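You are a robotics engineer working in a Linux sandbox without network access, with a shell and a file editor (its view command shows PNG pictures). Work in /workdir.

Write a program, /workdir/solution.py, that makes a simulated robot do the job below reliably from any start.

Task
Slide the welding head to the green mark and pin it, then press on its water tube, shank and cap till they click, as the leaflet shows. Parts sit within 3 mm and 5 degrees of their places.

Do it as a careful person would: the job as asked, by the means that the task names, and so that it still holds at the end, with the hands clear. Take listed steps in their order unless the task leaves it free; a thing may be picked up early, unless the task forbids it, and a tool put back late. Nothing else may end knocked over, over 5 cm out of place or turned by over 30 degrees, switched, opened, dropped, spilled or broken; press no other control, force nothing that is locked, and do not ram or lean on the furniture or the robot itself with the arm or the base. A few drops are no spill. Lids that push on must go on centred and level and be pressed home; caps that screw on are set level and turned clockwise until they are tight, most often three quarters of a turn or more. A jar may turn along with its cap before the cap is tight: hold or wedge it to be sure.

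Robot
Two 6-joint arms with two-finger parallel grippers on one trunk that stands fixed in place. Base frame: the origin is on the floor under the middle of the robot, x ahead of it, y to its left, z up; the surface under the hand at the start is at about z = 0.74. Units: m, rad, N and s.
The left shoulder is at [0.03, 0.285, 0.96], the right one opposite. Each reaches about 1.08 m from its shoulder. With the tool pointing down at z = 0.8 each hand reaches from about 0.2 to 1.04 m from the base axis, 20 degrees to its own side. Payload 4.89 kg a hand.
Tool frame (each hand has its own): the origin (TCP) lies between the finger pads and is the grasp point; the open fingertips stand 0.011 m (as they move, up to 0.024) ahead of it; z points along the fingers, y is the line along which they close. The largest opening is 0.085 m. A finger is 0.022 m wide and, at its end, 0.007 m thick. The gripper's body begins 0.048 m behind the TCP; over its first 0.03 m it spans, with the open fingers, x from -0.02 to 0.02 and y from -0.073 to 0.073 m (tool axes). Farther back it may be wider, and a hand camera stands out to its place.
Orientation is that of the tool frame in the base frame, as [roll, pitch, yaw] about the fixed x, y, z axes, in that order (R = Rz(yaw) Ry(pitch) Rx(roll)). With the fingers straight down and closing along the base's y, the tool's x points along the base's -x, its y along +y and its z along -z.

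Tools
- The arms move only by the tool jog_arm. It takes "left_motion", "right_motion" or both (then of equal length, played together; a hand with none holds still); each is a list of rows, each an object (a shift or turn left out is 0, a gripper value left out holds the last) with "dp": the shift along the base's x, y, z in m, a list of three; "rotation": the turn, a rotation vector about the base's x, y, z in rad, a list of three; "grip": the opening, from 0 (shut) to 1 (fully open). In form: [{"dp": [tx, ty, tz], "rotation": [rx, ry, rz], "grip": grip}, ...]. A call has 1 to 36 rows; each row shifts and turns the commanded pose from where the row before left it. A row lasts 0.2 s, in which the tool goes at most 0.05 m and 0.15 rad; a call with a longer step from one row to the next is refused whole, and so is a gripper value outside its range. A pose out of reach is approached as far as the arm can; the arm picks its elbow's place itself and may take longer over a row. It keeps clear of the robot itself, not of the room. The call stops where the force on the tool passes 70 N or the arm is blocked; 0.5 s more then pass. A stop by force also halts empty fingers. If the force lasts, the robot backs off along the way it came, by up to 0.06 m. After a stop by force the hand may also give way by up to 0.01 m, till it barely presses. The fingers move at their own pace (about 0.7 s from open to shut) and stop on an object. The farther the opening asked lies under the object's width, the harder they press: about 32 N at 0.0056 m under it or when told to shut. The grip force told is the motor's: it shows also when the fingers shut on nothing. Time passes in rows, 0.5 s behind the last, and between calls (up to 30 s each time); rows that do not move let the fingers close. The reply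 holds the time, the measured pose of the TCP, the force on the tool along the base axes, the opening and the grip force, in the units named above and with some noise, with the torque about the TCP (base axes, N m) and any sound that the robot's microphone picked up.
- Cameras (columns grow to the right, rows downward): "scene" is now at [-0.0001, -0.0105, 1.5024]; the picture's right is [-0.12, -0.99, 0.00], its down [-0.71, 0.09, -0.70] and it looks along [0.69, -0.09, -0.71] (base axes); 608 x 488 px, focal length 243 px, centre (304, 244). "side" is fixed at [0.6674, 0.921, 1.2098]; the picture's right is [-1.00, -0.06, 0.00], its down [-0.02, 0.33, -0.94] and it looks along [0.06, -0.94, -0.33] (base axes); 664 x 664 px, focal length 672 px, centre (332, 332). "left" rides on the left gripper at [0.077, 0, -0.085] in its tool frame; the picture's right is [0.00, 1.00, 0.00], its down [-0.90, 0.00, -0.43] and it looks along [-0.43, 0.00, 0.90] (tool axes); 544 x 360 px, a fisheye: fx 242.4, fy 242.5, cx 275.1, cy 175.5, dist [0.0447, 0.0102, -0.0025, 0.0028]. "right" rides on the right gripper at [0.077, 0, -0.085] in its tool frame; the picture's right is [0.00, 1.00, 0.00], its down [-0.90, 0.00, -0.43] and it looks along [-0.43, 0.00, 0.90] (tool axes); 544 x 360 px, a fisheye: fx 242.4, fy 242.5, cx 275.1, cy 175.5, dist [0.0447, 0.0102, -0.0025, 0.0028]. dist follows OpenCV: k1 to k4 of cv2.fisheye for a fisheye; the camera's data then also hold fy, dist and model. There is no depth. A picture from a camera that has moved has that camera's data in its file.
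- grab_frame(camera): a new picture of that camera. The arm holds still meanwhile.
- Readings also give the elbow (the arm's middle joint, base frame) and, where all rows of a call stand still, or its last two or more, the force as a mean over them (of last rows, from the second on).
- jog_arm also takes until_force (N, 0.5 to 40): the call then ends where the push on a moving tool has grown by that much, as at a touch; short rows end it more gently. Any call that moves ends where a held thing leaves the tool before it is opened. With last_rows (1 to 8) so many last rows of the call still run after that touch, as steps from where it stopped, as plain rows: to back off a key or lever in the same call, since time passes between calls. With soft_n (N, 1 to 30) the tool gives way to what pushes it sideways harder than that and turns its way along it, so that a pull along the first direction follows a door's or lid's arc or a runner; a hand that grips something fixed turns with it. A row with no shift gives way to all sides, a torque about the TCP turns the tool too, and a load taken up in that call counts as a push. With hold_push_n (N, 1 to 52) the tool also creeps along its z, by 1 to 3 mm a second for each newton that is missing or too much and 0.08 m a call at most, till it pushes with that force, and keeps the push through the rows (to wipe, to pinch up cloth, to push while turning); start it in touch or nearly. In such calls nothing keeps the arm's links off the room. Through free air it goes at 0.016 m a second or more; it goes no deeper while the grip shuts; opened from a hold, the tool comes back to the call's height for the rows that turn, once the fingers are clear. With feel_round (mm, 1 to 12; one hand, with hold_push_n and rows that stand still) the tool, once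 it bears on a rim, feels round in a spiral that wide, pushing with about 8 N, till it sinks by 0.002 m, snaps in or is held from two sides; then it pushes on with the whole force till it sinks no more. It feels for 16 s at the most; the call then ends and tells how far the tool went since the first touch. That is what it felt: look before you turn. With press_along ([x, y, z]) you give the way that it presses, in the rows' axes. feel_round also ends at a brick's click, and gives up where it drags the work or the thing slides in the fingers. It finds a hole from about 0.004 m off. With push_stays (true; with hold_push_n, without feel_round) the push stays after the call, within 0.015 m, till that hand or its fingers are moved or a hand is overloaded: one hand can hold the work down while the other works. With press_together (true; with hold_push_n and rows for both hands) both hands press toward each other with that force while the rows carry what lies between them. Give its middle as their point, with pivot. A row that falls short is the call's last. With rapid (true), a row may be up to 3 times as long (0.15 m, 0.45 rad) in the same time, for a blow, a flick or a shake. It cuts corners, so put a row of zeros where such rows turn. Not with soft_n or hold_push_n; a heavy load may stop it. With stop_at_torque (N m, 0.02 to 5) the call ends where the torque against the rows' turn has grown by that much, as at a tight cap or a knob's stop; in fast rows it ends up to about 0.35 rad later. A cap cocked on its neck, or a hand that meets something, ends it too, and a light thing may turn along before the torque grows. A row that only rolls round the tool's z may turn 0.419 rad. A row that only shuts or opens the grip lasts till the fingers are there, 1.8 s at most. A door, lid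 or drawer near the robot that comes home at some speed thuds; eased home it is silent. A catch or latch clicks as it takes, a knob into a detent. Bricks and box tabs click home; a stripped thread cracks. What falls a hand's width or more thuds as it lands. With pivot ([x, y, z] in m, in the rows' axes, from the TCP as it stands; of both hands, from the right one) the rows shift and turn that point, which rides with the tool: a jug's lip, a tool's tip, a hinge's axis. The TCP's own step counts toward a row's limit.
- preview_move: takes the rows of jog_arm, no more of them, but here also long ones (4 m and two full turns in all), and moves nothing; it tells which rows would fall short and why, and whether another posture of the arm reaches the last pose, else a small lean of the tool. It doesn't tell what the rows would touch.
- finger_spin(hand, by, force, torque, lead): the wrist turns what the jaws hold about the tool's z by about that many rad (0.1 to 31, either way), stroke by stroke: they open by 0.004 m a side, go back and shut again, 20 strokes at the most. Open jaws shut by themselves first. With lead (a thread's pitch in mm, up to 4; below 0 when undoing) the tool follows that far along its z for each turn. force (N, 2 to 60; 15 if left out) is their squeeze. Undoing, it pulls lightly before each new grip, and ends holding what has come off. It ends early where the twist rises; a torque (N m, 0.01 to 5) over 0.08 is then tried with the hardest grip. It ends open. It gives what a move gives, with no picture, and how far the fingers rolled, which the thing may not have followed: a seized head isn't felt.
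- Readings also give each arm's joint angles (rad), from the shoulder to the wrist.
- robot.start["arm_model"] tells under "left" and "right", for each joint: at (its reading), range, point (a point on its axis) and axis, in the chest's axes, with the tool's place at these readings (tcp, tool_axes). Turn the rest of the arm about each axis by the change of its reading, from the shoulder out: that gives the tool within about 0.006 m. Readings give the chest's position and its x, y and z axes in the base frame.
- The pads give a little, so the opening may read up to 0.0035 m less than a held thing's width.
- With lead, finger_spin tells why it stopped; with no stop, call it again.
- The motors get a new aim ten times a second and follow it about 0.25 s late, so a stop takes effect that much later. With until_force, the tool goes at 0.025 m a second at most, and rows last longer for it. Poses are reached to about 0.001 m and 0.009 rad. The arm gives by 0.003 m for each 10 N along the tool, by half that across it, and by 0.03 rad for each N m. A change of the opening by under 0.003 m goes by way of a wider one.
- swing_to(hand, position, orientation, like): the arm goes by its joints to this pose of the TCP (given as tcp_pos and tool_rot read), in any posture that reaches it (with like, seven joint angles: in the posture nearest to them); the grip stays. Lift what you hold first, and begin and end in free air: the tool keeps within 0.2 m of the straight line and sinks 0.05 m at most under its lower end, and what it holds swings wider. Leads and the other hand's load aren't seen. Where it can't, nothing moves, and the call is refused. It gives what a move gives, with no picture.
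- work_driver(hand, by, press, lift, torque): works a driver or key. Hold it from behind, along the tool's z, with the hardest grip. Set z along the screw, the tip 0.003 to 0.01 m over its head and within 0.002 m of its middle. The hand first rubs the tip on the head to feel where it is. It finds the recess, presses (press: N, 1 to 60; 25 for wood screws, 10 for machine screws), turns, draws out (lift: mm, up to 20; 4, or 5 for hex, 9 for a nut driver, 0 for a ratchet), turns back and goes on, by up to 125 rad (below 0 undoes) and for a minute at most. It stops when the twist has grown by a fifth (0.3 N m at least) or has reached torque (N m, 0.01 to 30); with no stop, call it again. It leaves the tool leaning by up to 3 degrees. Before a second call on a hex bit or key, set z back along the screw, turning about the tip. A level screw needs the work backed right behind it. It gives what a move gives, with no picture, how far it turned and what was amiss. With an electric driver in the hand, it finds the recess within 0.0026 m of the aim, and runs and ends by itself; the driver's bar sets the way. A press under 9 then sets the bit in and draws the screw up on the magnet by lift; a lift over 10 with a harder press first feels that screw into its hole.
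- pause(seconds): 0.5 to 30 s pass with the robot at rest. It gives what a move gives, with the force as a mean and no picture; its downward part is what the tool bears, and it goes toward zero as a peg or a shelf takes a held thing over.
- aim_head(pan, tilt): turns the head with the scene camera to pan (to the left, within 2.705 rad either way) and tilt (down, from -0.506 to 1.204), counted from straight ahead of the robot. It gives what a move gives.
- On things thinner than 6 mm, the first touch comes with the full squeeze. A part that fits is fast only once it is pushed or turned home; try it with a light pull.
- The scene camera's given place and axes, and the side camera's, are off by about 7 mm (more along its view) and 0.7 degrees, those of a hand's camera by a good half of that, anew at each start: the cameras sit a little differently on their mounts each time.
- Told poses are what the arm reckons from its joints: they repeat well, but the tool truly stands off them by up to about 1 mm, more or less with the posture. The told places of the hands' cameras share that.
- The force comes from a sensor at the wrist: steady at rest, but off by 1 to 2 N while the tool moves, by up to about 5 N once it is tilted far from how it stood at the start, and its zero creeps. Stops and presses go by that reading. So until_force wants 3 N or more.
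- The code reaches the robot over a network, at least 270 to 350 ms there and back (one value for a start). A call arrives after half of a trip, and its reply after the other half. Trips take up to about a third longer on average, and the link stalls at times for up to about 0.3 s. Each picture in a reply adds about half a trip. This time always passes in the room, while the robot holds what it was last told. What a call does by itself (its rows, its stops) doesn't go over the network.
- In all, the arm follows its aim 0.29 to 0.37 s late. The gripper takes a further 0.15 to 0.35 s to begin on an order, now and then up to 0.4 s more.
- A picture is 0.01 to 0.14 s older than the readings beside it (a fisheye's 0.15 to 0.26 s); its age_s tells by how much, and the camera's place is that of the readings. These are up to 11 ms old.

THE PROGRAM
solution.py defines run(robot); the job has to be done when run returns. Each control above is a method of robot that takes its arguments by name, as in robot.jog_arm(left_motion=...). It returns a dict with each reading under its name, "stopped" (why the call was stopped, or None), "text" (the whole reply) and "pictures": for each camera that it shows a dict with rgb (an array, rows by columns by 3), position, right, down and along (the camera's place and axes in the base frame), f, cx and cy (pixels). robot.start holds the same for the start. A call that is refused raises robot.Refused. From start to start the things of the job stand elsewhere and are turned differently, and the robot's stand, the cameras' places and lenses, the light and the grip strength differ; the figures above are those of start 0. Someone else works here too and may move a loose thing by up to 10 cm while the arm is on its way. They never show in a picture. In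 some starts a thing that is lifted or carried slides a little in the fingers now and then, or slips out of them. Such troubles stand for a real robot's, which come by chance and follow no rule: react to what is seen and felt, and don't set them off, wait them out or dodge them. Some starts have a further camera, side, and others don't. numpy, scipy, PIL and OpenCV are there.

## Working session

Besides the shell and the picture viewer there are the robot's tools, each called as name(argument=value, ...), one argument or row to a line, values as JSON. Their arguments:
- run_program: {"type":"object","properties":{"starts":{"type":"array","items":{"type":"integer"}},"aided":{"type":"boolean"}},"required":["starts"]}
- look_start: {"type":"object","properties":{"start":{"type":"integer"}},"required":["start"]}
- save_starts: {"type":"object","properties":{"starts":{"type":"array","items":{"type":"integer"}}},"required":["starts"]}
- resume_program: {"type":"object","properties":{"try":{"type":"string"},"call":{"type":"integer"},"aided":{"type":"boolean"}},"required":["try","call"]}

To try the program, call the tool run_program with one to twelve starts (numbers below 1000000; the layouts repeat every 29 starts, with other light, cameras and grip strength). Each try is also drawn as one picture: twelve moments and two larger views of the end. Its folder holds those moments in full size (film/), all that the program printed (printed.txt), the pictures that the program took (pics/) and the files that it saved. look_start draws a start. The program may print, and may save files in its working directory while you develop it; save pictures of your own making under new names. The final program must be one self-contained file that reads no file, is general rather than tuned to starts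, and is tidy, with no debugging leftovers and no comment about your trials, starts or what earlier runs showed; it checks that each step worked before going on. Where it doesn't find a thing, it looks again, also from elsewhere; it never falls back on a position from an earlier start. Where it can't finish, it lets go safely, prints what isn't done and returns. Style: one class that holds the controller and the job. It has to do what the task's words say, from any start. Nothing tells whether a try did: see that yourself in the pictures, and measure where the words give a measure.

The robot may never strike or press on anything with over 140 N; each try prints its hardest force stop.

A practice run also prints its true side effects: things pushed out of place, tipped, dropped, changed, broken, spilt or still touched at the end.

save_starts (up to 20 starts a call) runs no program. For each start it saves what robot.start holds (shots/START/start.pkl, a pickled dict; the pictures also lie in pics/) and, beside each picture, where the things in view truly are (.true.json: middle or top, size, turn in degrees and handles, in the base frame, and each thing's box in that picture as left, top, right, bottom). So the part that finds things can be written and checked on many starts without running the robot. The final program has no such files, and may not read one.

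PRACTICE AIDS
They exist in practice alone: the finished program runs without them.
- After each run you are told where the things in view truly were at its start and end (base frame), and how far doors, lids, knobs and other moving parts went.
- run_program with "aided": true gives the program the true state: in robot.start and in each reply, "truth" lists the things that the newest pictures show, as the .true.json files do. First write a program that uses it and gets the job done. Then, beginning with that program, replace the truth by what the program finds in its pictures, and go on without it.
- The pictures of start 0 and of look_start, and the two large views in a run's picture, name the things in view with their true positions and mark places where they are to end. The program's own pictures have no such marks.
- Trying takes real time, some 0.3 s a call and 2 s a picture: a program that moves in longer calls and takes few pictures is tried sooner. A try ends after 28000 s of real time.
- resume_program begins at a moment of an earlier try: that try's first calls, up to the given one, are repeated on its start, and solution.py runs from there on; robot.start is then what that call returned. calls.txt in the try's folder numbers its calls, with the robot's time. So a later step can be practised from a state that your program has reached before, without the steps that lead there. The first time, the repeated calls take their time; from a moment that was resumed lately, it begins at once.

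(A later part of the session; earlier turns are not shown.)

```bash
cd /workdir && python3 -c "
import json,pickle,numpy as np
for s in range(29):
    T={}
    d=pickle.load(open(f'shots/{s}/start.pkl','rb'))
    import glob
    for f in glob.glob(f'shots/{s}/pics/*.true.json'):
        for t in json.load(open(f))['things']: T[t['name']]=t
    print(s, list(d['pictures']), d['left_tcp_pos'], d['right_tcp_pos'], d['head pan, tilt'], d['chest position'])
    for n,t in T.items():
        print('   ',n,{k:v for k,v in t.items() if k not in('name','box')})
"
```

```text
0 ['scene', 'right', 'left', 'side'] [0.5312, 0.1796, 1.1551] [0.5504, -0.3168, 1.0706] [-0.122, 0.796] [0.0001, 0.0001, 0.9602]
    locking pin {'centre': [0.898, -0.103, 0.765], 'size': [0.023, 0.023, 0.051], 'yaw': 140.0, 'tilt': 0, 'foot_top_z': [0.74, 0.791]}
    brass water tube {'centre': [0.675, -0.201, 0.78], 'size': [0.006, 0.006, 0.068], 'yaw': -112.0, 'tilt': 0, 'foot_top_z': [0.746, 0.814]}
    copper shank {'centre': [0.579, -0.15, 0.788], 'size': [0.027, 0.031, 0.097], 'yaw': -9.0, 'tilt': 0, 'foot_top_z': [0.74, 0.837]}
    copper tip cap {'centre': [0.824, -0.199, 0.75], 'size': [0.016, 0.016, 0.02], 'yaw': 11.0, 'tilt': 0, 'foot_top_z': [0.74, 0.76]}
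    grey parts holder {'centre': [0.675, -0.201, 0.752], 'size': [0.14, 0.056, 0.025], 'yaw': -112.0, 'tilt': 0, 'foot_top_z': [0.74, 0.765]}
    welding head {'centre': [0.765, 0.174, 0.792], 'handles': [[0.765, 0.225, 0.868]], 'moves': 'slides', 'axis': [0.0, -1.0, 0.0], 'now': 0.0, 'shut_open': [0.0, 0.05]}
1 ['scene', 'right', 'left', 'side'] [0.5458, 0.1275, 1.1102] [0.5458, -0.494, 1.0714] [-0.223, 0.764] [0.0, 0.0001, 0.9599]
    locking pin {'centre': [0.974, -0.218, 0.765], 'size': [0.023, 0.023, 0.051], 'yaw': 29.0, 'tilt': 0, 'foot_top_z': [0.74, 0.791]}
    brass water tube {'centre': [0.778, -0.335, 0.78], 'size': [0.006, 0.006, 0.068], 'yaw': -96.0, 'tilt': 0, 'foot_top_z': [0.746, 0.814]}
    copper shank {'centre': [0.631, -0.157, 0.788], 'size': [0.027, 0.031, 0.097], 'yaw': -35.0, 'tilt': 0, 'foot_top_z': [0.74, 0.837]}
    copper tip cap {'centre': [0.657, -0.235, 0.75], 'size': [0.016, 0.016, 0.02], 'yaw': 51.0, 'tilt': 0, 'foot_top_z': [0.74, 0.76]}
    welding head {'centre': [0.815, 0.075, 0.792], 'handles': [[0.815, 0.125, 0.868]], 'moves': 'slides', 'axis': [0.0, -1.0, 0.0], 'now': 0.0, 'shut_open': [0.0, 0.05]}
    grey parts holder {'centre': [0.778, -0.335, 0.752], 'size': [0.14, 0.056, 0.025], 'yaw': -96.0, 'tilt': 0, 'foot_top_z': [0.74, 0.765]}
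2 ['scene', 'right', 'left', 'side'] [0.5384, 0.1565, 1.1533] [0.5353, -0.3885, 1.0906] [-0.154, 0.735] [0.0002, 0.0001, 0.9602]
    locking pin {'centre': [0.719, -0.305, 0.765], 'size': [0.023, 0.023, 0.051], 'yaw': 108.0, 'tilt': 0, 'foot_top_z': [0.74, 0.791]}
    brass water tube {'centre': [0.643, -0.195, 0.78], 'size': [0.006, 0.006, 0.068], 'yaw': -85.0, 'tilt': 0, 'foot_top_z': [0.746, 0.814]}
    copper shank {'centre': [0.948, -0.049, 0.788], 'size': [0.027, 0.031, 0.097], 'yaw': -30.0, 'tilt': 0, 'foot_top_z': [0.74, 0.837]}
    copper tip cap {'centre': [0.863, -0.206, 0.75], 'size': [0.016, 0.016, 0.02], 'yaw': -58.0, 'tilt': 0, 'foot_top_z': [0.74, 0.76]}
    grey parts holder {'centre': [0.643, -0.195, 0.752], 'size': [0.14, 0.056, 0.025], 'yaw': -85.0, 'tilt': 0, 'foot_top_z': [0.74, 0.765]}
    welding head {'centre': [0.765, 0.174, 0.792], 'handles': [[0.765, 0.225, 0.868]], 'moves': 'slides', 'axis': [0.0, -1.0, 0.0], 'now': 0.0, 'shut_open': [0.0, 0.05]}
3 ['scene', 'right', 'left', 'side'] [0.5459, 0.1274, 1.0858] [0.48, -0.349, 1.0826] [-0.169, 0.648] [-0.0001, -0.0, 0.9601]
    locking pin {'centre': [0.672, -0.26, 0.765], 'size': [0.023, 0.023, 0.051], 'yaw': -164.0, 'tilt': 0, 'foot_top_z': [0.74, 0.791]}
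    brass water tube {'centre': [0.769, -0.282, 0.78], 'size': [0.006, 0.006, 0.068], 'yaw': -84.0, 'tilt': 0, 'foot_top_z': [0.746, 0.814]}
    copper shank {'centre': [0.88, -0.173, 0.788], 'size': [0.027, 0.031, 0.097], 'yaw': -70.0, 'tilt': 0, 'foot_top_z': [0.74, 0.837]}
    copper tip cap {'centre': [0.859, -0.232, 0.75], 'size': [0.016, 0.016, 0.02], 'yaw': -32.0, 'tilt': 0, 'foot_top_z': [0.74, 0.76]}
    welding head {'centre': [0.765, 0.075, 0.792], 'handles': [[0.765, 0.125, 0.868]], 'moves': 'slides', 'axis': [0.0, -1.0, 0.0], 'now': 0.0, 'shut_open': [0.0, 0.05]}
    grey parts holder {'centre': [0.769, -0.282, 0.752], 'size': [0.14, 0.056, 0.025], 'yaw': -84.0, 'tilt': 0, 'foot_top_z': [0.74, 0.765]}
4 ['scene', 'right', 'left', 'side'] [0.5439, 0.1354, 1.1074] [0.5601, -0.2952, 1.0814] [-0.08, 0.798] [0.0002, -0.0, 0.96]
    locking pin {'centre': [0.898, 0.031, 0.765], 'size': [0.023, 0.023, 0.051], 'yaw': -67.0, 'tilt': 0, 'foot_top_z': [0.74, 0.791]}
    brass water tube {'centre': [0.815, -0.203, 0.78], 'size': [0.006, 0.006, 0.068], 'yaw': -125.0, 'tilt': 0, 'foot_top_z': [0.746, 0.814]}
    copper shank {'centre': [0.612, -0.194, 0.788], 'size': [0.027, 0.031, 0.097], 'yaw': -146.0, 'tilt': 0, 'foot_top_z': [0.74, 0.837]}
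    copper tip cap {'centre': [0.597, -0.043, 0.75], 'size': [0.016, 0.016, 0.02], 'yaw': -57.0, 'tilt': 0, 'foot_top_z': [0.74, 0.76]}
    welding head {'centre': [0.765, 0.174, 0.792], 'handles': [[0.765, 0.225, 0.868]], 'moves': 'slides', 'axis': [0.0, -1.0, 0.0], 'now': 0.0, 'shut_open': [0.0, 0.05]}
    grey parts holder {'centre': [0.815, -0.203, 0.752], 'size': [0.14, 0.056, 0.025], 'yaw': -125.0, 'tilt': 0, 'foot_top_z': [0.74, 0.765]}
5 ['scene', 'right', 'left', 'side'] [0.547, 0.1219, 1.131] [0.5271, -0.3365, 1.1572] [-0.192, 0.756] [0.0, 0.0, 0.9599]
    locking pin {'centre': [0.746, -0.186, 0.765], 'size': [0.023, 0.023, 0.051], 'yaw': -178.0, 'tilt': 0, 'foot_top_z': [0.74, 0.791]}
    brass water tube {'centre': [0.595, -0.176, 0.78], 'size': [0.006, 0.006, 0.068], 'yaw': -108.0, 'tilt': 0, 'foot_top_z': [0.746, 0.814]}
    copper shank {'centre': [0.909, -0.189, 0.788], 'size': [0.027, 0.031, 0.097], 'yaw': 33.0, 'tilt': 0, 'foot_top_z': [0.74, 0.837]}
    copper tip cap {'centre': [0.724, -0.242, 0.75], 'size': [0.016, 0.016, 0.02], 'yaw': 9.0, 'tilt': 0, 'foot_top_z': [0.74, 0.76]}
    welding head {'centre': [0.765, 0.074, 0.792], 'handles': [[0.765, 0.125, 0.868]], 'moves': 'slides', 'axis': [0.0, -1.0, 0.0], 'now': 0.0, 'shut_open': [0.0, 0.05]}
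    grey parts holder {'centre': [0.595, -0.176, 0.752], 'size': [0.14, 0.056, 0.025], 'yaw': -108.0, 'tilt': 0, 'foot_top_z': [0.74, 0.765]}
6 ['scene', 'right', 'left', 'side'] [0.469, 0.0708, 1.1375] [0.5381, -0.3828, 1.1589] [-0.044, 0.827] [-0.0, -0.0, 0.96]
    locking pin {'centre': [0.559, -0.164, 0.765], 'size': [0.023, 0.023, 0.051], 'yaw': -2.0, 'tilt': 0, 'foot_top_z': [0.74, 0.791]}
    brass water tube {'centre': [0.69, -0.206, 0.78], 'size': [0.006, 0.006, 0.068], 'yaw': -86.0, 'tilt': 0, 'foot_top_z': [0.746, 0.814]}
    copper shank {'centre': [0.82, -0.14, 0.788], 'size': [0.027, 0.031, 0.097], 'yaw': 18.0, 'tilt': 0, 'foot_top_z': [0.74, 0.837]}
    copper tip cap {'centre': [0.682, -0.32, 0.75], 'size': [0.016, 0.016, 0.02], 'yaw': -82.0, 'tilt': 0, 'foot_top_z': [0.74, 0.76]}
    welding head {'centre': [0.665, 0.174, 0.792], 'handles': [[0.665, 0.225, 0.868]], 'moves': 'slides', 'axis': [0.0, -1.0, 0.0], 'now': 0.0, 'shut_open': [0.0, 0.05]}
7 ['scene', 'right', 'left', 'side'] [0.5475, 0.1195, 1.0908] [0.5372, -0.2865, 1.0997] [-0.023, 0.616] [0.0002, -0.0001, 0.9601]
    locking pin {'centre': [0.854, -0.163, 0.765], 'size': [0.023, 0.023, 0.051], 'yaw': 111.0, 'tilt': 0, 'foot_top_z': [0.74, 0.791]}
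    brass water tube {'centre': [0.722, -0.174, 0.78], 'size': [0.006, 0.006, 0.068], 'yaw': -58.0, 'tilt': 0, 'foot_top_z': [0.746, 0.814]}
    copper shank {'centre': [0.948, -0.067, 0.788], 'size': [0.027, 0.031, 0.097], 'yaw': -127.0, 'tilt': 0, 'foot_top_z': [0.74, 0.837]}
    copper tip cap {'centre': [0.94, -0.217, 0.75], 'size': [0.016, 0.016, 0.02], 'yaw': -68.0, 'tilt': 0, 'foot_top_z': [0.74, 0.76]}
    welding head {'centre': [0.815, 0.175, 0.792], 'handles': [[0.815, 0.225, 0.868]], 'moves': 'slides', 'axis': [0.0, -1.0, 0.0], 'now': 0.0, 'shut_open': [0.0, 0.05]}
    grey parts holder {'centre': [0.722, -0.174, 0.752], 'size': [0.14, 0.056, 0.025], 'yaw': -58.0, 'tilt': 0, 'foot_top_z': [0.74, 0.765]}
8 ['scene', 'right', 'left', 'side'] [0.5299, 0.1844, 1.0989] [0.5928, -0.3301, 1.1542] [-0.031, 0.757] [0.0001, -0.0001, 0.96]
    locking pin {'centre': [0.629, -0.162, 0.765], 'size': [0.023, 0.023, 0.051], 'yaw': 177.0, 'tilt': 0, 'foot_top_z': [0.74, 0.791]}
    brass water tube {'centre': [0.658, -0.138, 0.78], 'size': [0.006, 0.006, 0.068], 'yaw': -64.0, 'tilt': 0, 'foot_top_z': [0.746, 0.814]}
    copper shank {'centre': [0.908, -0.111, 0.788], 'size': [0.027, 0.031, 0.097], 'yaw': 165.0, 'tilt': 0, 'foot_top_z': [0.74, 0.837]}
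    copper tip cap {'centre': [0.8, -0.123, 0.75], 'size': [0.016, 0.016, 0.02], 'yaw': -24.0, 'tilt': 0, 'foot_top_z': [0.74, 0.76]}
    welding head {'centre': [0.815, 0.174, 0.792], 'handles': [[0.815, 0.225, 0.868]], 'moves': 'slides', 'axis': [0.0, -1.0, 0.0], 'now': 0.0, 'shut_open': [0.0, 0.05]}
    grey parts holder {'centre': [0.658, -0.138, 0.752], 'size': [0.14, 0.056, 0.025], 'yaw': -64.0, 'tilt': 0, 'foot_top_z': [0.74, 0.765]}
9 ['scene', 'right', 'left', 'side'] [0.5854, 0.1546, 1.1343] [0.5273, -0.3181, 1.0918] [-0.049, 0.7] [-0.0002, 0.0001, 0.96]
    locking pin {'centre': [0.821, -0.241, 0.765], 'size': [0.023, 0.023, 0.051], 'yaw': 17.0, 'tilt': 0, 'foot_top_z': [0.74, 0.791]}
    brass water tube {'centre': [0.642, -0.146, 0.78], 'size': [0.006, 0.006, 0.068], 'yaw': -61.0, 'tilt': 0, 'foot_top_z': [0.746, 0.814]}
    copper shank {'centre': [0.849, -0.187, 0.788], 'size': [0.027, 0.031, 0.097], 'yaw': -150.0, 'tilt': 0, 'foot_top_z': [0.74, 0.837]}
    copper tip cap {'centre': [0.642, -0.298, 0.75], 'size': [0.016, 0.016, 0.02], 'yaw': 92.0, 'tilt': 0, 'foot_top_z': [0.74, 0.76]}
    welding head {'centre': [0.765, 0.125, 0.792], 'handles': [[0.765, 0.175, 0.868]], 'moves': 'slides', 'axis': [0.0, -1.0, 0.0], 'now': 0.0, 'shut_open': [0.0, 0.05]}
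    grey parts holder {'centre': [0.642, -0.146, 0.752], 'size': [0.14, 0.056, 0.025], 'yaw': -61.0, 'tilt': 0, 'foot_top_z': [0.74, 0.765]}
10 ['scene', 'right', 'left', 'side'] [0.5488, 0.1157, 1.1314] [0.5009, -0.2519, 1.1125] [-0.054, 0.764] [-0.0, -0.0001, 0.96]
    locking pin {'centre': [0.811, -0.054, 0.773], 'size': [0.023, 0.023, 0.051], 'yaw': 140.0, 'tilt': 0, 'foot_top_z': [0.748, 0.799]}
    brass water tube {'centre': [0.674, -0.191, 0.78], 'size': [0.006, 0.006, 0.068], 'yaw': -61.0, 'tilt': 0, 'foot_top_z': [0.746, 0.814]}
    copper shank {'centre': [0.834, -0.161, 0.788], 'size': [0.027, 0.031, 0.097], 'yaw': -156.0, 'tilt': 0, 'foot_top_z': [0.74, 0.837]}
    copper tip cap {'centre': [0.692, -0.316, 0.75], 'size': [0.016, 0.016, 0.02], 'yaw': -81.0, 'tilt': 0, 'foot_top_z': [0.74, 0.76]}
    grey parts holder {'centre': [0.674, -0.191, 0.752], 'size': [0.14, 0.056, 0.025], 'yaw': -61.0, 'tilt': 0, 'foot_top_z': [0.74, 0.765]}
    welding head {'centre': [0.765, 0.174, 0.792], 'handles': [[0.765, 0.225, 0.868]], 'moves': 'slides', 'axis': [0.0, -1.0, 0.0], 'now': 0.0, 'shut_open': [0.0, 0.05]}
11 ['scene', 'right', 'left', 'side'] [0.5541, 0.0854, 1.0839] [0.6559, -0.403, 1.102] [-0.049, 0.77] [-0.0, -0.0001, 0.9599]
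    locking pin {'centre': [0.945, -0.191, 0.765], 'size': [0.023, 0.023, 0.051], 'yaw': 9.0, 'tilt': 0, 'foot_top_z': [0.74, 0.791]}
    brass water tube {'centre': [0.763, -0.279, 0.78], 'size': [0.006, 0.006, 0.068], 'yaw': -111.0, 'tilt': 0, 'foot_top_z': [0.746, 0.814]}
    copper shank {'centre': [1.073, -0.157, 0.788], 'size': [0.027, 0.031, 0.097], 'yaw': 81.0, 'tilt': 0, 'foot_top_z': [0.74, 0.837]}
    copper tip cap {'centre': [0.896, -0.234, 0.75], 'size': [0.016, 0.016, 0.02], 'yaw': -118.0, 'tilt': 0, 'foot_top_z': [0.74, 0.76]}
    grey parts holder {'centre': [0.763, -0.279, 0.752], 'size': [0.14, 0.056, 0.025], 'yaw': -111.0, 'tilt': 0, 'foot_top_z': [0.74, 0.765]}
    welding head {'centre': [0.815, 0.074, 0.792], 'handles': [[0.815, 0.125, 0.868]], 'moves': 'slides', 'axis': [0.0, -1.0, 0.0], 'now': 0.0, 'shut_open': [0.0, 0.05]}
12 ['scene', 'right', 'left', 'side'] [0.5419, 0.1421, 1.1035] [0.5363, -0.3371, 1.1018] [0.037, 0.691] [0.0002, 0.0, 0.96]
    locking pin {'centre': [0.662, -0.222, 0.765], 'size': [0.023, 0.023, 0.051], 'yaw': -139.0, 'tilt': 0, 'foot_top_z': [0.74, 0.791]}
    brass water tube {'centre': [0.849, -0.209, 0.78], 'size': [0.006, 0.006, 0.068], 'yaw': -73.0, 'tilt': 0, 'foot_top_z': [0.746, 0.814]}
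    copper shank {'centre': [0.99, -0.164, 0.788], 'size': [0.027, 0.031, 0.097], 'yaw': -11.0, 'tilt': 0, 'foot_top_z': [0.74, 0.837]}
    copper tip cap {'centre': [0.66, 0.006, 0.75], 'size': [0.016, 0.016, 0.02], 'yaw': -18.0, 'tilt': 0, 'foot_top_z': [0.74, 0.76]}
    welding head {'centre': [0.815, 0.174, 0.792], 'handles': [[0.815, 0.225, 0.868]], 'moves': 'slides', 'axis': [0.0, -1.0, 0.0], 'now': 0.0, 'shut_open': [0.0, 0.05]}
13 ['scene', 'right', 'left', 'side'] [0.5555, 0.0748, 1.0989] [0.5346, -0.344, 1.1027] [0.01, 0.723] [-0.0, -0.0, 0.96]
    locking pin {'centre': [0.551, -0.006, 0.765], 'size': [0.023, 0.023, 0.051], 'yaw': 73.0, 'tilt': 0, 'foot_top_z': [0.74, 0.791]}
    brass water tube {'centre': [0.838, -0.212, 0.78], 'size': [0.006, 0.006, 0.068], 'yaw': -69.0, 'tilt': 0, 'foot_top_z': [0.746, 0.814]}
    copper shank {'centre': [0.582, -0.274, 0.788], 'size': [0.027, 0.031, 0.097], 'yaw': -21.0, 'tilt': 0, 'foot_top_z': [0.74, 0.837]}
    copper tip cap {'centre': [0.723, -0.21, 0.75], 'size': [0.016, 0.016, 0.02], 'yaw': 44.0, 'tilt': 0, 'foot_top_z': [0.74, 0.76]}
    welding head {'centre': [0.765, 0.174, 0.792], 'handles': [[0.765, 0.225, 0.868]], 'moves': 'slides', 'axis': [0.0, -1.0, 0.0], 'now': 0.0, 'shut_open': [0.0, 0.05]}
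14 ['scene', 'right', 'left', 'side'] [0.5403, 0.1467, 1.1362] [0.5242, -0.3351, 1.1307] [0.021, 0.813] [0.0001, -0.0, 0.96]
    locking pin {'centre': [0.762, -0.194, 0.765], 'size': [0.023, 0.023, 0.051], 'yaw': 8.0, 'tilt': 0, 'foot_top_z': [0.74, 0.791]}
    brass water tube {'centre': [0.588, -0.183, 0.78], 'size': [0.006, 0.006, 0.068], 'yaw': -99.0, 'tilt': 0, 'foot_top_z': [0.746, 0.814]}
    copper shank {'centre': [0.886, -0.111, 0.788], 'size': [0.027, 0.031, 0.097], 'yaw': -38.0, 'tilt': 0, 'foot_top_z': [0.74, 0.837]}
    copper tip cap {'centre': [0.79, -0.058, 0.75], 'size': [0.016, 0.016, 0.02], 'yaw': 151.0, 'tilt': 0, 'foot_top_z': [0.74, 0.76]}
    welding head {'centre': [0.665, 0.174, 0.792], 'handles': [[0.665, 0.225, 0.868]], 'moves': 'slides', 'axis': [0.0, -1.0, 0.0], 'now': 0.0, 'shut_open': [0.0, 0.05]}
    grey parts holder {'centre': [0.588, -0.183, 0.752], 'size': [0.14, 0.056, 0.025], 'yaw': -99.0, 'tilt': 0, 'foot_top_z': [0.74, 0.765]}
15 ['scene', 'right', 'left', 'side'] [0.5522, 0.092, 1.0815] [0.5238, -0.338, 1.0957] [-0.227, 0.77] [-0.0, 0.0, 0.9603]
    locking pin {'centre': [0.822, -0.179, 0.773], 'size': [0.023, 0.023, 0.051], 'yaw': -105.0, 'tilt': 0, 'foot_top_z': [0.748, 0.799]}
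    brass water tube {'centre': [0.736, -0.301, 0.78], 'size': [0.006, 0.006, 0.068], 'yaw': -90.0, 'tilt': 0, 'foot_top_z': [0.746, 0.814]}
    copper shank {'centre': [0.909, -0.165, 0.788], 'size': [0.027, 0.031, 0.097], 'yaw': 48.0, 'tilt': 0, 'foot_top_z': [0.74, 0.837]}
    copper tip cap {'centre': [0.573, -0.199, 0.75], 'size': [0.016, 0.016, 0.02], 'yaw': -101.0, 'tilt': 0, 'foot_top_z': [0.74, 0.76]}
    welding head {'centre': [0.765, 0.075, 0.792], 'handles': [[0.765, 0.125, 0.868]], 'moves': 'slides', 'axis': [0.0, -1.0, 0.0], 'now': 0.0, 'shut_open': [0.0, 0.05]}
    grey parts holder {'centre': [0.736, -0.301, 0.752], 'size': [0.14, 0.056, 0.025], 'yaw': -90.0, 'tilt': 0, 'foot_top_z': [0.74, 0.765]}
16 ['scene', 'right', 'left', 'side'] [0.4712, 0.0543, 1.1248] [0.4758, -0.357, 1.1326] [-0.155, 0.77] [-0.0001, 0.0001, 0.9599]
    locking pin {'centre': [0.725, -0.276, 0.765], 'size': [0.023, 0.023, 0.051], 'yaw': -69.0, 'tilt': 0, 'foot_top_z': [0.74, 0.791]}
    brass water tube {'centre': [0.613, -0.241, 0.78], 'size': [0.006, 0.006, 0.068], 'yaw': -69.0, 'tilt': 0, 'foot_top_z': [0.746, 0.814]}
    copper shank {'centre': [0.828, -0.059, 0.796], 'size': [0.027, 0.031, 0.097], 'yaw': 82.0, 'tilt': 0, 'foot_top_z': [0.748, 0.845]}
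    copper tip cap {'centre': [0.818, -0.384, 0.75], 'size': [0.016, 0.016, 0.02], 'yaw': 73.0, 'tilt': 0, 'foot_top_z': [0.74, 0.76]}
    grey parts holder {'centre': [0.613, -0.241, 0.752], 'size': [0.14, 0.056, 0.025], 'yaw': -69.0, 'tilt': 0, 'foot_top_z': [0.74, 0.765]}
    welding head {'centre': [0.765, 0.125, 0.792], 'handles': [[0.765, 0.175, 0.868]], 'moves': 'slides', 'axis': [0.0, -1.0, 0.0], 'now': 0.0, 'shut_open': [0.0, 0.05]}
17 ['scene', 'right', 'left', 'side'] [0.538, 0.1582, 1.0721] [0.577, -0.2748, 1.0612] [-0.133, 0.946] [0.0001, -0.0001, 0.96]
    locking pin {'centre': [0.378, -0.028, 0.765], 'size': [0.023, 0.023, 0.051], 'yaw': -173.0, 'tilt': 0, 'foot_top_z': [0.74, 0.791]}
    brass water tube {'centre': [0.641, -0.226, 0.78], 'size': [0.006, 0.006, 0.068], 'yaw': -90.0, 'tilt': 0, 'foot_top_z': [0.746, 0.814]}
    copper shank {'centre': [0.429, -0.016, 0.788], 'size': [0.027, 0.031, 0.097], 'yaw': -139.0, 'tilt': 0, 'foot_top_z': [0.74, 0.837]}
    copper tip cap {'centre': [0.71, -0.095, 0.75], 'size': [0.016, 0.016, 0.02], 'yaw': 144.0, 'tilt': 0, 'foot_top_z': [0.74, 0.76]}
    welding head {'centre': [0.565, 0.175, 0.792], 'handles': [[0.565, 0.225, 0.868]], 'moves': 'slides', 'axis': [0.0, -1.0, 0.0], 'now': 0.0, 'shut_open': [0.0, 0.05]}
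    grey parts holder {'centre': [0.641, -0.226, 0.752], 'size': [0.14, 0.056, 0.025], 'yaw': -90.0, 'tilt': 0, 'foot_top_z': [0.74, 0.765]}
    leaflet {'centre': [0.801, 0.209, 0.873], 'size': [0.42, 0.193, 0.265], 'yaw': -104.0, 'tilt': 0, 'foot_top_z': [0.74, 1.005]}
18 ['scene', 'right', 'left', 'side'] [0.5524, 0.0939, 1.0728] [0.4946, -0.2635, 1.1546] [0.209, 0.609] [-0.0, 0.0, 0.96]
    locking pin {'centre': [0.63, -0.119, 0.765], 'size': [0.023, 0.023, 0.051], 'yaw': -36.0, 'tilt': 0, 'foot_top_z': [0.74, 0.791]}
    brass water tube {'centre': [0.785, -0.223, 0.78], 'size': [0.006, 0.006, 0.068], 'yaw': -66.0, 'tilt': 0, 'foot_top_z': [0.746, 0.814]}
    copper shank {'centre': [0.965, -0.118, 0.788], 'size': [0.027, 0.031, 0.097], 'yaw': -52.0, 'tilt': 0, 'foot_top_z': [0.74, 0.837]}
    copper tip cap {'centre': [0.896, -0.236, 0.75], 'size': [0.016, 0.016, 0.02], 'yaw': 180.0, 'tilt': 0, 'foot_top_z': [0.74, 0.76]}
    welding head {'centre': [0.815, 0.175, 0.792], 'handles': [[0.815, 0.225, 0.868]], 'moves': 'slides', 'axis': [0.0, -1.0, 0.0], 'now': 0.0, 'shut_open': [0.0, 0.05]}
19 ['scene', 'right', 'left', 'side'] [0.5943, 0.1278, 1.0916] [0.6683, -0.4022, 1.0593] [0.017, 0.593] [-0.0002, 0.0, 0.96]
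    locking pin {'centre': [0.692, -0.306, 0.765], 'size': [0.023, 0.023, 0.051], 'yaw': -36.0, 'tilt': 0, 'foot_top_z': [0.74, 0.791]}
    brass water tube {'centre': [0.825, -0.221, 0.78], 'size': [0.006, 0.006, 0.068], 'yaw': -96.0, 'tilt': 0, 'foot_top_z': [0.746, 0.814]}
    copper shank {'centre': [0.642, -0.083, 0.788], 'size': [0.027, 0.031, 0.097], 'yaw': -23.0, 'tilt': 0, 'foot_top_z': [0.74, 0.837]}
    copper tip cap {'centre': [0.933, -0.197, 0.75], 'size': [0.016, 0.016, 0.02], 'yaw': 95.0, 'tilt': 0, 'foot_top_z': [0.74, 0.76]}
    grey parts holder {'centre': [0.825, -0.221, 0.752], 'size': [0.14, 0.056, 0.025], 'yaw': -96.0, 'tilt': 0, 'foot_top_z': [0.74, 0.765]}
    welding head {'centre': [0.865, 0.124, 0.792], 'handles': [[0.865, 0.175, 0.868]], 'moves': 'slides', 'axis': [0.0, -1.0, 0.0], 'now': 0.0, 'shut_open': [0.0, 0.05]}
20 ['scene', 'right', 'left', 'side'] [0.5386, 0.1571, 1.1536] [0.6658, -0.4087, 1.0907] [-0.12, 0.902] [0.0001, -0.0, 0.9598]
    locking pin {'centre': [0.679, -0.094, 0.765], 'size': [0.023, 0.023, 0.051], 'yaw': -83.0, 'tilt': 0, 'foot_top_z': [0.74, 0.791]}
    brass water tube {'centre': [0.419, -0.083, 0.78], 'size': [0.006, 0.006, 0.068], 'yaw': -71.0, 'tilt': 0, 'foot_top_z': [0.746, 0.814]}
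    copper shank {'centre': [0.656, -0.162, 0.788], 'size': [0.027, 0.031, 0.097], 'yaw': -28.0, 'tilt': 0, 'foot_top_z': [0.74, 0.837]}
    copper tip cap {'centre': [0.791, -0.085, 0.75], 'size': [0.016, 0.016, 0.02], 'yaw': 171.0, 'tilt': 0, 'foot_top_z': [0.74, 0.76]}
    welding head {'centre': [0.565, 0.175, 0.792], 'handles': [[0.565, 0.225, 0.868]], 'moves': 'slides', 'axis': [0.0, -1.0, 0.0], 'now': 0.0, 'shut_open': [0.0, 0.05]}
    leaflet {'centre': [0.775, 0.304, 0.873], 'size': [0.42, 0.193, 0.265], 'yaw': -78.0, 'tilt': 0, 'foot_top_z': [0.74, 1.005]}
21 ['scene', 'right', 'left', 'side'] [0.5316, 0.1775, 1.1001] [0.6261, -0.3057, 1.0948] [-0.061, 0.798] [0.0, -0.0, 0.9598]
    locking pin {'centre': [0.838, -0.071, 0.773], 'size': [0.023, 0.023, 0.051], 'yaw': -121.0, 'tilt': 0, 'foot_top_z': [0.748, 0.799]}
    brass water tube {'centre': [0.678, -0.147, 0.78], 'size': [0.006, 0.006, 0.068], 'yaw': -66.0, 'tilt': 0, 'foot_top_z': [0.746, 0.814]}
    copper shank {'centre': [0.966, -0.159, 0.788], 'size': [0.027, 0.031, 0.097], 'yaw': 62.0, 'tilt': 0, 'foot_top_z': [0.74, 0.837]}
    copper tip cap {'centre': [0.898, -0.186, 0.75], 'size': [0.016, 0.016, 0.02], 'yaw': -166.0, 'tilt': 0, 'foot_top_z': [0.74, 0.76]}
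    grey parts holder {'centre': [0.678, -0.147, 0.752], 'size': [0.14, 0.056, 0.025], 'yaw': -66.0, 'tilt': 0, 'foot_top_z': [0.74, 0.765]}
    welding head {'centre': [0.815, 0.174, 0.792], 'handles': [[0.815, 0.225, 0.868]], 'moves': 'slides', 'axis': [0.0, -1.0, 0.0], 'now': 0.0, 'shut_open': [0.0, 0.05]}
22 ['scene', 'right', 'left', 'side'] [0.5584, 0.0554, 1.0982] [0.563, -0.3727, 1.1567] [-0.086, 0.768] [0.0002, -0.0001, 0.9599]
    locking pin {'centre': [0.798, -0.241, 0.765], 'size': [0.023, 0.023, 0.051], 'yaw': -26.0, 'tilt': 0, 'foot_top_z': [0.74, 0.791]}
    brass water tube {'centre': [0.641, -0.128, 0.78], 'size': [0.006, 0.006, 0.068], 'yaw': -73.0, 'tilt': 0, 'foot_top_z': [0.746, 0.814]}
    copper shank {'centre': [0.824, -0.313, 0.788], 'size': [0.027, 0.031, 0.097], 'yaw': -100.0, 'tilt': 0, 'foot_top_z': [0.74, 0.837]}
    copper tip cap {'centre': [0.733, -0.203, 0.75], 'size': [0.016, 0.016, 0.02], 'yaw': -141.0, 'tilt': 0, 'foot_top_z': [0.74, 0.76]}
    welding head {'centre': [0.765, 0.174, 0.792], 'handles': [[0.765, 0.225, 0.868]], 'moves': 'slides', 'axis': [0.0, -1.0, 0.0], 'now': 0.0, 'shut_open': [0.0, 0.05]}
    grey parts holder {'centre': [0.641, -0.128, 0.752], 'size': [0.14, 0.056, 0.025], 'yaw': -73.0, 'tilt': 0, 'foot_top_z': [0.74, 0.765]}
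23 ['scene', 'right', 'left', 'side'] [0.5338, 0.1706, 1.1176] [0.6623, -0.4106, 1.1061] [-0.185, 0.86] [-0.0001, 0.0001, 0.96]
    locking pin {'centre': [0.895, -0.139, 0.765], 'size': [0.023, 0.023, 0.051], 'yaw': 50.0, 'tilt': 0, 'foot_top_z': [0.74, 0.791]}
    brass water tube {'centre': [0.642, -0.203, 0.78], 'size': [0.006, 0.006, 0.068], 'yaw': -62.0, 'tilt': 0, 'foot_top_z': [0.746, 0.814]}
    copper shank {'centre': [0.701, -0.322, 0.753], 'size': [0.027, 0.031, 0.097], 'yaw': 118.0, 'tilt': 93, 'foot_top_z': [0.737, 0.769]}
    copper tip cap {'centre': [0.583, -0.1, 0.75], 'size': [0.016, 0.016, 0.02], 'yaw': 1.0, 'tilt': 0, 'foot_top_z': [0.74, 0.76]}
    welding head {'centre': [0.765, 0.174, 0.792], 'handles': [[0.765, 0.225, 0.868]], 'moves': 'slides', 'axis': [0.0, -1.0, 0.0], 'now': 0.0, 'shut_open': [0.0, 0.05]}
    grey parts holder {'centre': [0.642, -0.203, 0.752], 'size': [0.14, 0.056, 0.025], 'yaw': -62.0, 'tilt': 0, 'foot_top_z': [0.74, 0.765]}
24 ['scene', 'right', 'left', 'side'] [0.5423, 0.1407, 1.146] [0.5477, -0.3628, 1.1521] [-0.052, 0.749] [-0.0, 0.0, 0.96]
    locking pin {'centre': [0.648, -0.181, 0.771], 'size': [0.023, 0.023, 0.051], 'yaw': 77.0, 'tilt': 0, 'foot_top_z': [0.746, 0.797]}
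    brass water tube {'centre': [0.628, -0.145, 0.78], 'size': [0.006, 0.006, 0.068], 'yaw': -65.0, 'tilt': 0, 'foot_top_z': [0.746, 0.814]}
    copper shank {'centre': [0.896, -0.245, 0.788], 'size': [0.027, 0.031, 0.097], 'yaw': 124.0, 'tilt': 0, 'foot_top_z': [0.74, 0.837]}
    copper tip cap {'centre': [0.783, -0.172, 0.75], 'size': [0.016, 0.016, 0.02], 'yaw': 15.0, 'tilt': 0, 'foot_top_z': [0.74, 0.76]}
    welding head {'centre': [0.765, 0.175, 0.792], 'handles': [[0.765, 0.225, 0.868]], 'moves': 'slides', 'axis': [0.0, -1.0, 0.0], 'now': 0.0, 'shut_open': [0.0, 0.05]}
25 ['scene', 'right', 'left', 'side'] [0.5323, 0.1758, 1.0741] [0.5845, -0.4086, 1.0939] [0.016, 0.599] [-0.0, -0.0002, 0.9601]
    locking pin {'centre': [0.747, -0.051, 0.765], 'size': [0.023, 0.023, 0.051], 'yaw': -152.0, 'tilt': 0, 'foot_top_z': [0.74, 0.791]}
    brass water tube {'centre': [0.79, -0.185, 0.78], 'size': [0.006, 0.006, 0.068], 'yaw': -94.0, 'tilt': 0, 'foot_top_z': [0.746, 0.814]}
    copper shank {'centre': [0.94, -0.17, 0.788], 'size': [0.027, 0.031, 0.097], 'yaw': 105.0, 'tilt': 0, 'foot_top_z': [0.74, 0.837]}
    copper tip cap {'centre': [0.804, -0.297, 0.75], 'size': [0.016, 0.016, 0.02], 'yaw': -29.0, 'tilt': 0, 'foot_top_z': [0.74, 0.76]}
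    welding head {'centre': [0.865, 0.175, 0.792], 'handles': [[0.865, 0.225, 0.868]], 'moves': 'slides', 'axis': [0.0, -1.0, 0.0], 'now': 0.0, 'shut_open': [0.0, 0.05]}
26 ['scene', 'right', 'left', 'side'] [0.5381, 0.157, 1.131] [0.4572, -0.3244, 1.1392] [-0.105, 0.745] [0.0001, -0.0001, 0.96]
    locking pin {'centre': [0.526, -0.296, 0.765], 'size': [0.023, 0.023, 0.051], 'yaw': 55.0, 'tilt': 0, 'foot_top_z': [0.74, 0.791]}
    brass water tube {'centre': [0.571, -0.182, 0.78], 'size': [0.006, 0.006, 0.068], 'yaw': -75.0, 'tilt': 0, 'foot_top_z': [0.746, 0.814]}
    copper shank {'centre': [0.849, -0.088, 0.788], 'size': [0.027, 0.031, 0.097], 'yaw': 85.0, 'tilt': 0, 'foot_top_z': [0.74, 0.837]}
    copper tip cap {'centre': [0.838, -0.255, 0.75], 'size': [0.016, 0.016, 0.02], 'yaw': -166.0, 'tilt': 0, 'foot_top_z': [0.74, 0.76]}
    welding head {'centre': [0.665, 0.175, 0.792], 'handles': [[0.665, 0.225, 0.868]], 'moves': 'slides', 'axis': [0.0, -1.0, 0.0], 'now': 0.0, 'shut_open': [0.0, 0.05]}
    grey parts holder {'centre': [0.571, -0.182, 0.752], 'size': [0.14, 0.056, 0.025], 'yaw': -75.0, 'tilt': 0, 'foot_top_z': [0.74, 0.765]}
27 ['scene', 'right', 'left', 'side'] [0.5277, 0.1899, 1.0779] [0.686, -0.3716, 1.0639] [0.171, 0.714] [-0.0001, -0.0001, 0.9599]
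    locking pin {'centre': [0.653, -0.162, 0.765], 'size': [0.023, 0.023, 0.051], 'yaw': -102.0, 'tilt': 0, 'foot_top_z': [0.74, 0.791]}
    brass water tube {'centre': [0.809, -0.172, 0.78], 'size': [0.006, 0.006, 0.068], 'yaw': -87.0, 'tilt': 0, 'foot_top_z': [0.746, 0.814]}
    copper shank {'centre': [0.707, -0.094, 0.788], 'size': [0.027, 0.031, 0.097], 'yaw': -148.0, 'tilt': 0, 'foot_top_z': [0.74, 0.837]}
    copper tip cap {'centre': [0.871, -0.138, 0.75], 'size': [0.016, 0.016, 0.02], 'yaw': -46.0, 'tilt': 0, 'foot_top_z': [0.74, 0.76]}
    grey parts holder {'centre': [0.809, -0.172, 0.752], 'size': [0.14, 0.056, 0.025], 'yaw': -87.0, 'tilt': 0, 'foot_top_z': [0.74, 0.765]}
    welding head {'centre': [0.865, 0.174, 0.792], 'handles': [[0.865, 0.225, 0.868]], 'moves': 'slides', 'axis': [0.0, -1.0, 0.0], 'now': 0.0, 'shut_open': [0.0, 0.05]}
28 ['scene', 'right', 'left', 'side'] [0.5393, 0.1516, 1.1393] [0.4868, -0.2777, 1.0998] [-0.031, 0.674] [-0.0, -0.0001, 0.9601]
    locking pin {'centre': [0.593, -0.257, 0.765], 'size': [0.023, 0.023, 0.051], 'yaw': -105.0, 'tilt': 0, 'foot_top_z': [0.74, 0.791]}
    brass water tube {'centre': [0.479, -0.218, 0.78], 'size': [0.006, 0.006, 0.068], 'yaw': -121.0, 'tilt': 0, 'foot_top_z': [0.746, 0.814]}
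    copper shank {'centre': [0.826, -0.047, 0.788], 'size': [0.027, 0.031, 0.097], 'yaw': -44.0, 'tilt': 0, 'foot_top_z': [0.74, 0.837]}
    copper tip cap {'centre': [0.723, -0.105, 0.75], 'size': [0.016, 0.016, 0.02], 'yaw': -148.0, 'tilt': 0, 'foot_top_z': [0.74, 0.76]}
    welding head {'centre': [0.565, 0.175, 0.792], 'handles': [[0.565, 0.225, 0.868]], 'moves': 'slides', 'axis': [0.0, -1.0, 0.0], 'now': 0.0, 'shut_open': [0.0, 0.05]}
    grey parts holder {'centre': [0.479, -0.218, 0.752], 'size': [0.14, 0.056, 0.025], 'yaw': -121.0, 'tilt': 0, 'foot_top_z': [0.74, 0.765]}
    leaflet {'centre': [0.832, 0.286, 0.873], 'size': [0.42, 0.193, 0.265], 'yaw': -83.0, 'tilt': 0, 'foot_top_z': [0.74, 1.005]}
```

```bash
cd /workdir && mkdir -p v && python3 -c "
from PIL import Image
ims=[Image.open(f'shots/{s}/pics/000_scene.png').crop((150,120,450,340)).resize((450,330),Image.LANCZOS) for s in range(29)]
for k in range(2):
    W=Image.new('RGB',(450*4,330*4))
    for i,im in enumerate(ims[k*16:k*16+16]): W.paste(im,((i%4)*450,(i//4)*330))
    W.save(f'v/scenes{k}.png')
"
```

```text
(no output)
```

View /workdir/v/scenes0.png

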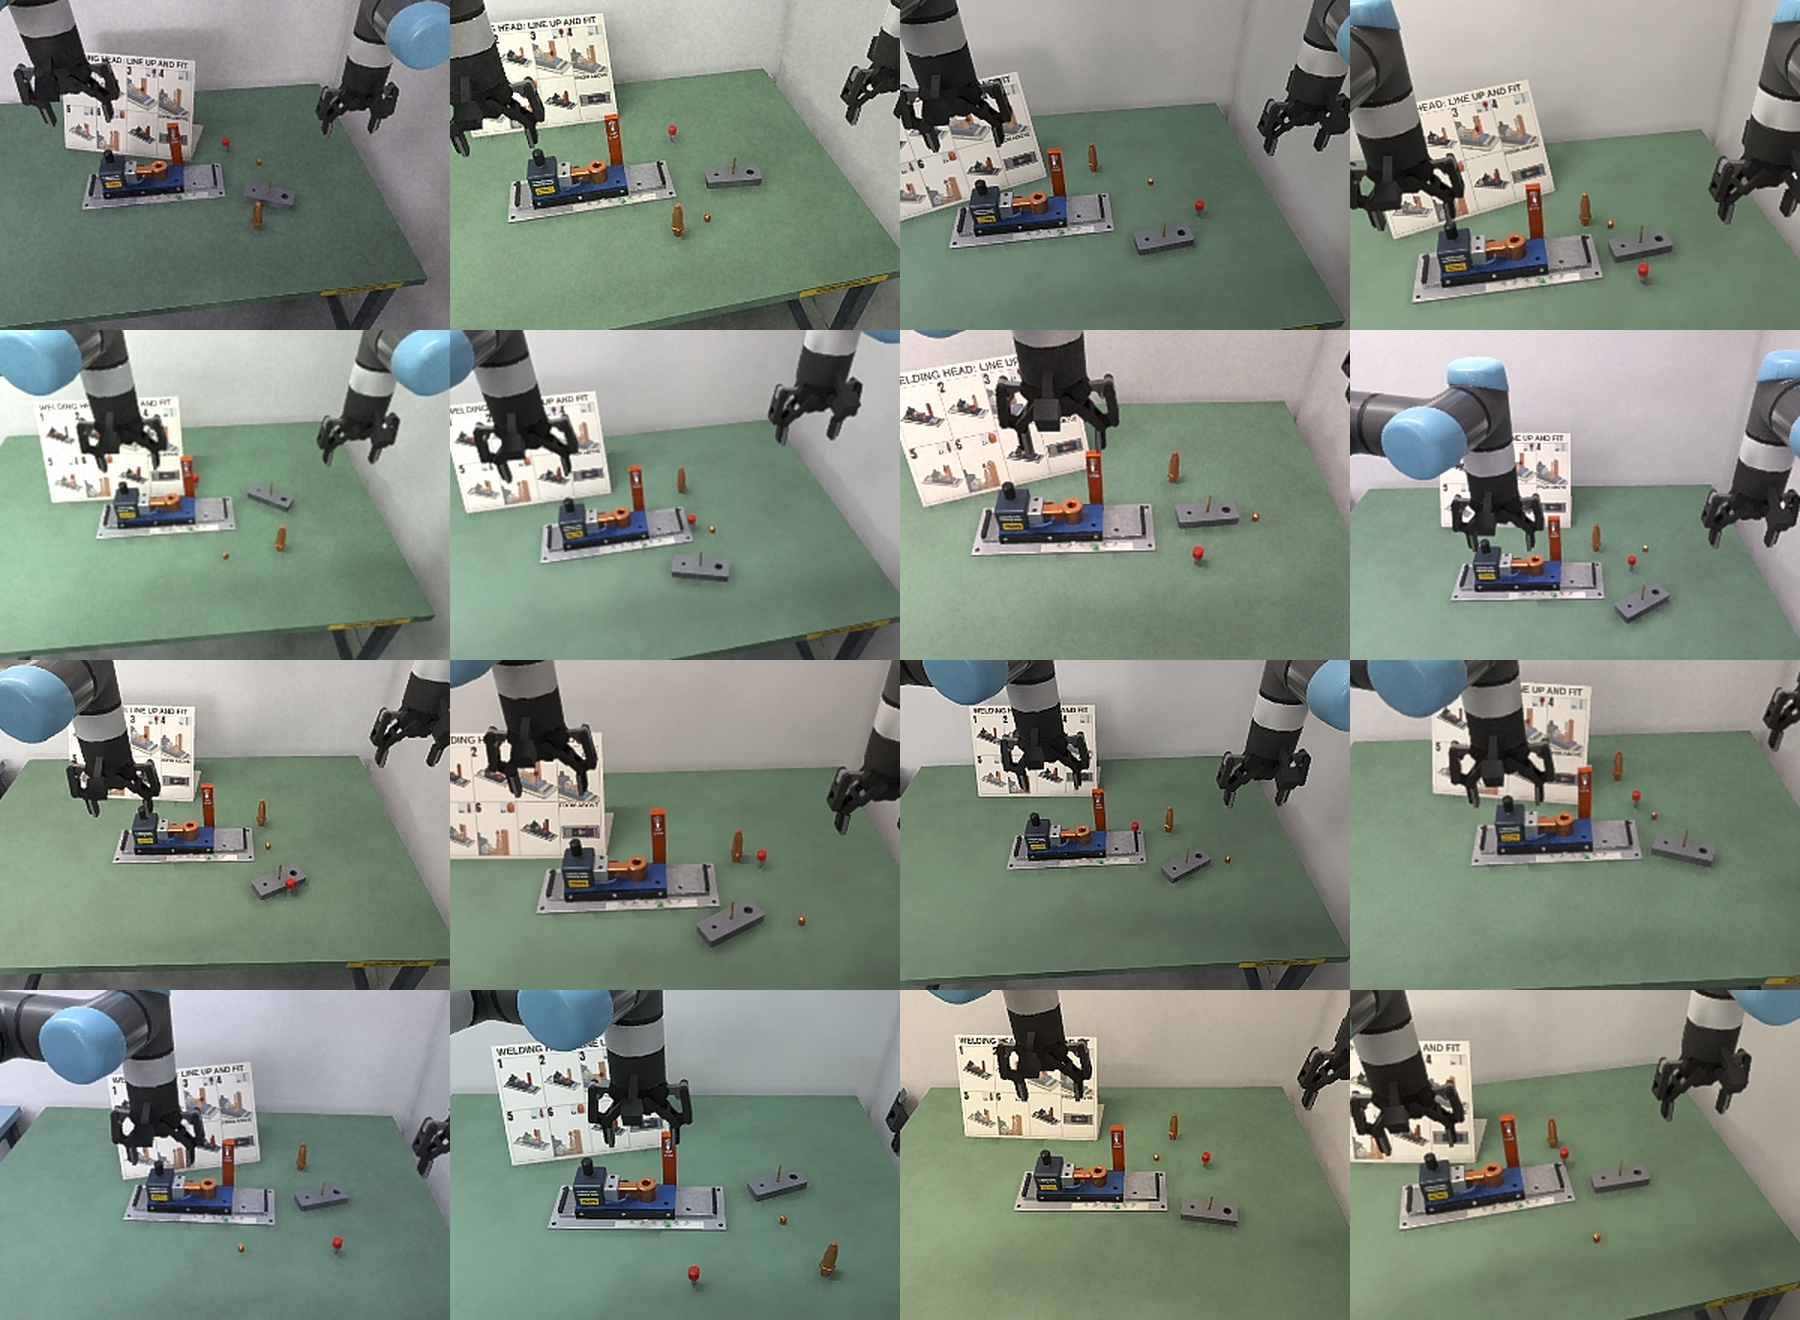

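look_start(
  start=17,
)

```text
time: 0.0
left_tcp_pos: [0.538, 0.1582, 1.0721]
left_tool_rot: [-3.141, 0.0, -3.141]
left_force: [0.0, 0.0, 0.0]
left_torque: [0.0, 0.0, 0.0]
left_grip_width: 0.0853
left_finger_force: 0.0
left_joint angles: [0.253, 0.099, 0.0, 1.648, 1.747, 1.571, 0.253]
left_elbow: [0.099, 0.403, 1.3831]
right_tcp_pos: [0.577, -0.2748, 1.0612]
right_tool_rot: [3.141, 0.0, 3.142]
right_force: [0.0, 0.0, 0.0]
right_torque: [0.0, 0.0, 0.0]
right_grip_width: 0.0853
right_finger_force: 0.0
right_joint angles: [0.021, 0.086, 0.0, 1.691, 1.777, 1.571, 0.023]
right_elbow: [0.0959, -0.4121, 1.383]
chest position: [0.0001, -0.0001, 0.96]
chest axes: [[1.0, -0.0002, 0.0], [0.0002, 1.0, 0.0], [0.0, 0.0, 1.0]]
head pan, tilt: [-0.133, 0.946]
pictures: runs/003_start17/pics/000_scene.png, runs/003_start17/pics/000_right.png, runs/003_start17/pics/000_left.png, runs/003_start17/pics/000_side.png
```

View /workdir/runs/003_start17/pics/000_left.png

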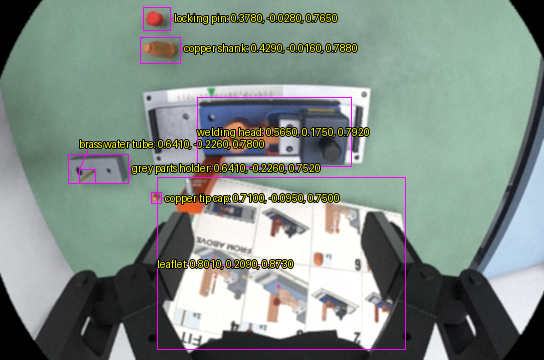

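View /workdir/runs/003_start17/pics/000_side.png

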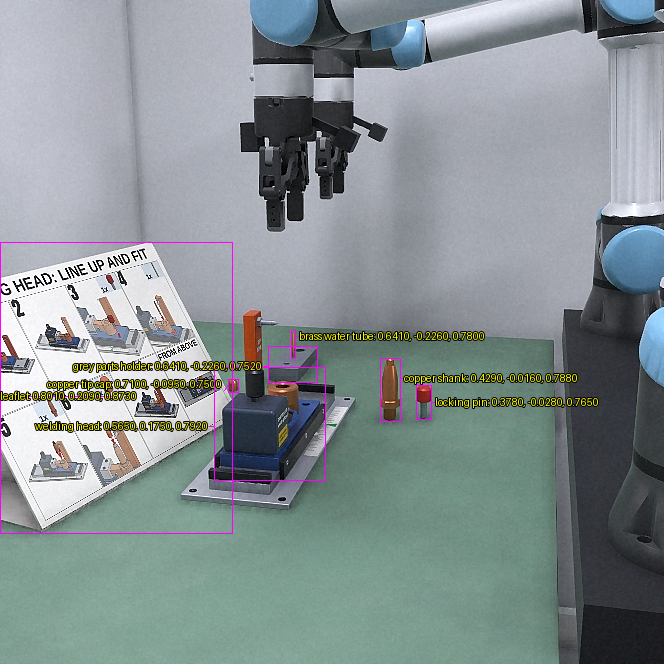

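```bash
cd /workdir && mkdir -p dev && cat > dev/base.py <<'EOF'
import numpy as np, cv2, json, pickle
from scipy.spatial.transform import Rotation as Rot

DOWN = np.array([[-1., 0, 0], [0, 1, 0], [0, 0, -1]])
CAM_P = np.array([0.077, 0, -0.085])
CAM_AX = np.array([[0, 1, 0], [-0.903, 0, -0.4295], [-0.4295, 0, 0.903]])

def Rz(a): return Rot.from_rotvec([0, 0, a]).as_matrix()
def Ry(a): return Rot.from_rotvec([0, a, 0]).as_matrix()
def Rx(a): return Rot.from_rotvec([a, 0, 0]).as_matrix()

class Base:
    def __init__(self, robot):
        self.robot = robot
        self.r = robot.start
        self.n = 0
    def pos(self, h): return np.array(self.r[h + '_tcp_pos'], float)
    def rot(self, h): return Rot.from_euler('xyz', self.r[h + '_tool_rot']).as_matrix()
    def force(self, h): return np.array(self.r[h + '_force'], float)
    def jog(self, h, rows, **kw):
        self.r = self.robot.jog_arm(**{h + '_motion': rows}, **kw)
        return self.r
    def move(self, h, p, R=None, grip=None, step=0.045, **kw):
        p0, R0 = self.pos(h), self.rot(h)
        R = R0 if R is None else R
        dp = np.asarray(p, float) - p0
        rv = Rot.from_matrix(R @ R0.T).as_rotvec()
        n = int(max(1, np.ceil(np.linalg.norm(dp) / step), np.ceil(np.linalg.norm(rv) / 0.14)))
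        row = {'dp': (dp / n).tolist(), 'rotation': (rv / n).tolist()}
        if grip is not None: row['grip'] = grip
        while n > 0:
            self.jog(h, [row] * min(n, 36), **kw)
            n -= 36
            if self.r['stopped']: print('stopped', self.r['stopped']); break
        return self.r
    def grip(self, h, g):
        return self.jog(h, [{'grip': g}])
    def snap(self, cam, name=None):
        r = self.robot.grab_frame(camera=cam)
        p = r['pictures'][cam]
        self.n += 1
        pickle.dump({'pic': p, 'r': {k: v for k, v in self.r.items() if k != 'pictures'}}, open('snap_%03d_%s.pkl' % (self.n, name or cam), 'wb'))
        return p
    def cam_to(self, h, target, R, dist):
        along = R @ CAM_AX[2]
        c = np.asarray(target) - along * dist
        return c - R @ CAM_P
    def truth(self, name):
        for t in self.robot.start['truth']:
            if t['name'] == name: return t
EOF
cat > dev/e1.py <<'EOF'
def run(robot):
    b = Base(robot)
    print(robot.start['truth'])
    L = b.truth('leaflet')
    c = np.array(L['centre']); yaw = np.radians(L['yaw'] + 90)
    Z = Rz(yaw)
    tilt = np.radians(32)
    up = Z @ np.array([np.sin(tilt), 0, np.cos(tilt)])
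    side = Z @ np.array([0, 1., 0])
    c = c + Z @ np.array([-0.012, 0, 0])
    R = Z @ Ry(-np.radians(22)) @ DOWN
    b.move('left', b.cam_to('left', c, R, 0.30), R)
    print(b.r['text'], list(b.r.get('pictures', {})))
    b.snap('left')
    for v in (0.06, -0.05):
        for u in ((0.15, 0.05, -0.05, -0.15) if v > 0 else (-0.15, -0.05, 0.05, 0.15)):
            b.move('left', b.cam_to('left', c + up * v + side * u, R, 0.175 if v > 0 else 0.19), R)
            b.snap('left')
    b.move('left', b.pos('left') + [0, 0, 0.08])
    H = np.array(b.truth('welding head')['centre'])
    for y in (0.02, -0.07, -0.15, -0.22):
        b.move('left', b.cam_to('left', H + [0, y, 0], DOWN, 0.27), DOWN)
        b.snap('left')
    b.snap('side'); b.snap('scene')
EOF
cat dev/base.py dev/e1.py > solution.py
```

```text
(no output)
```

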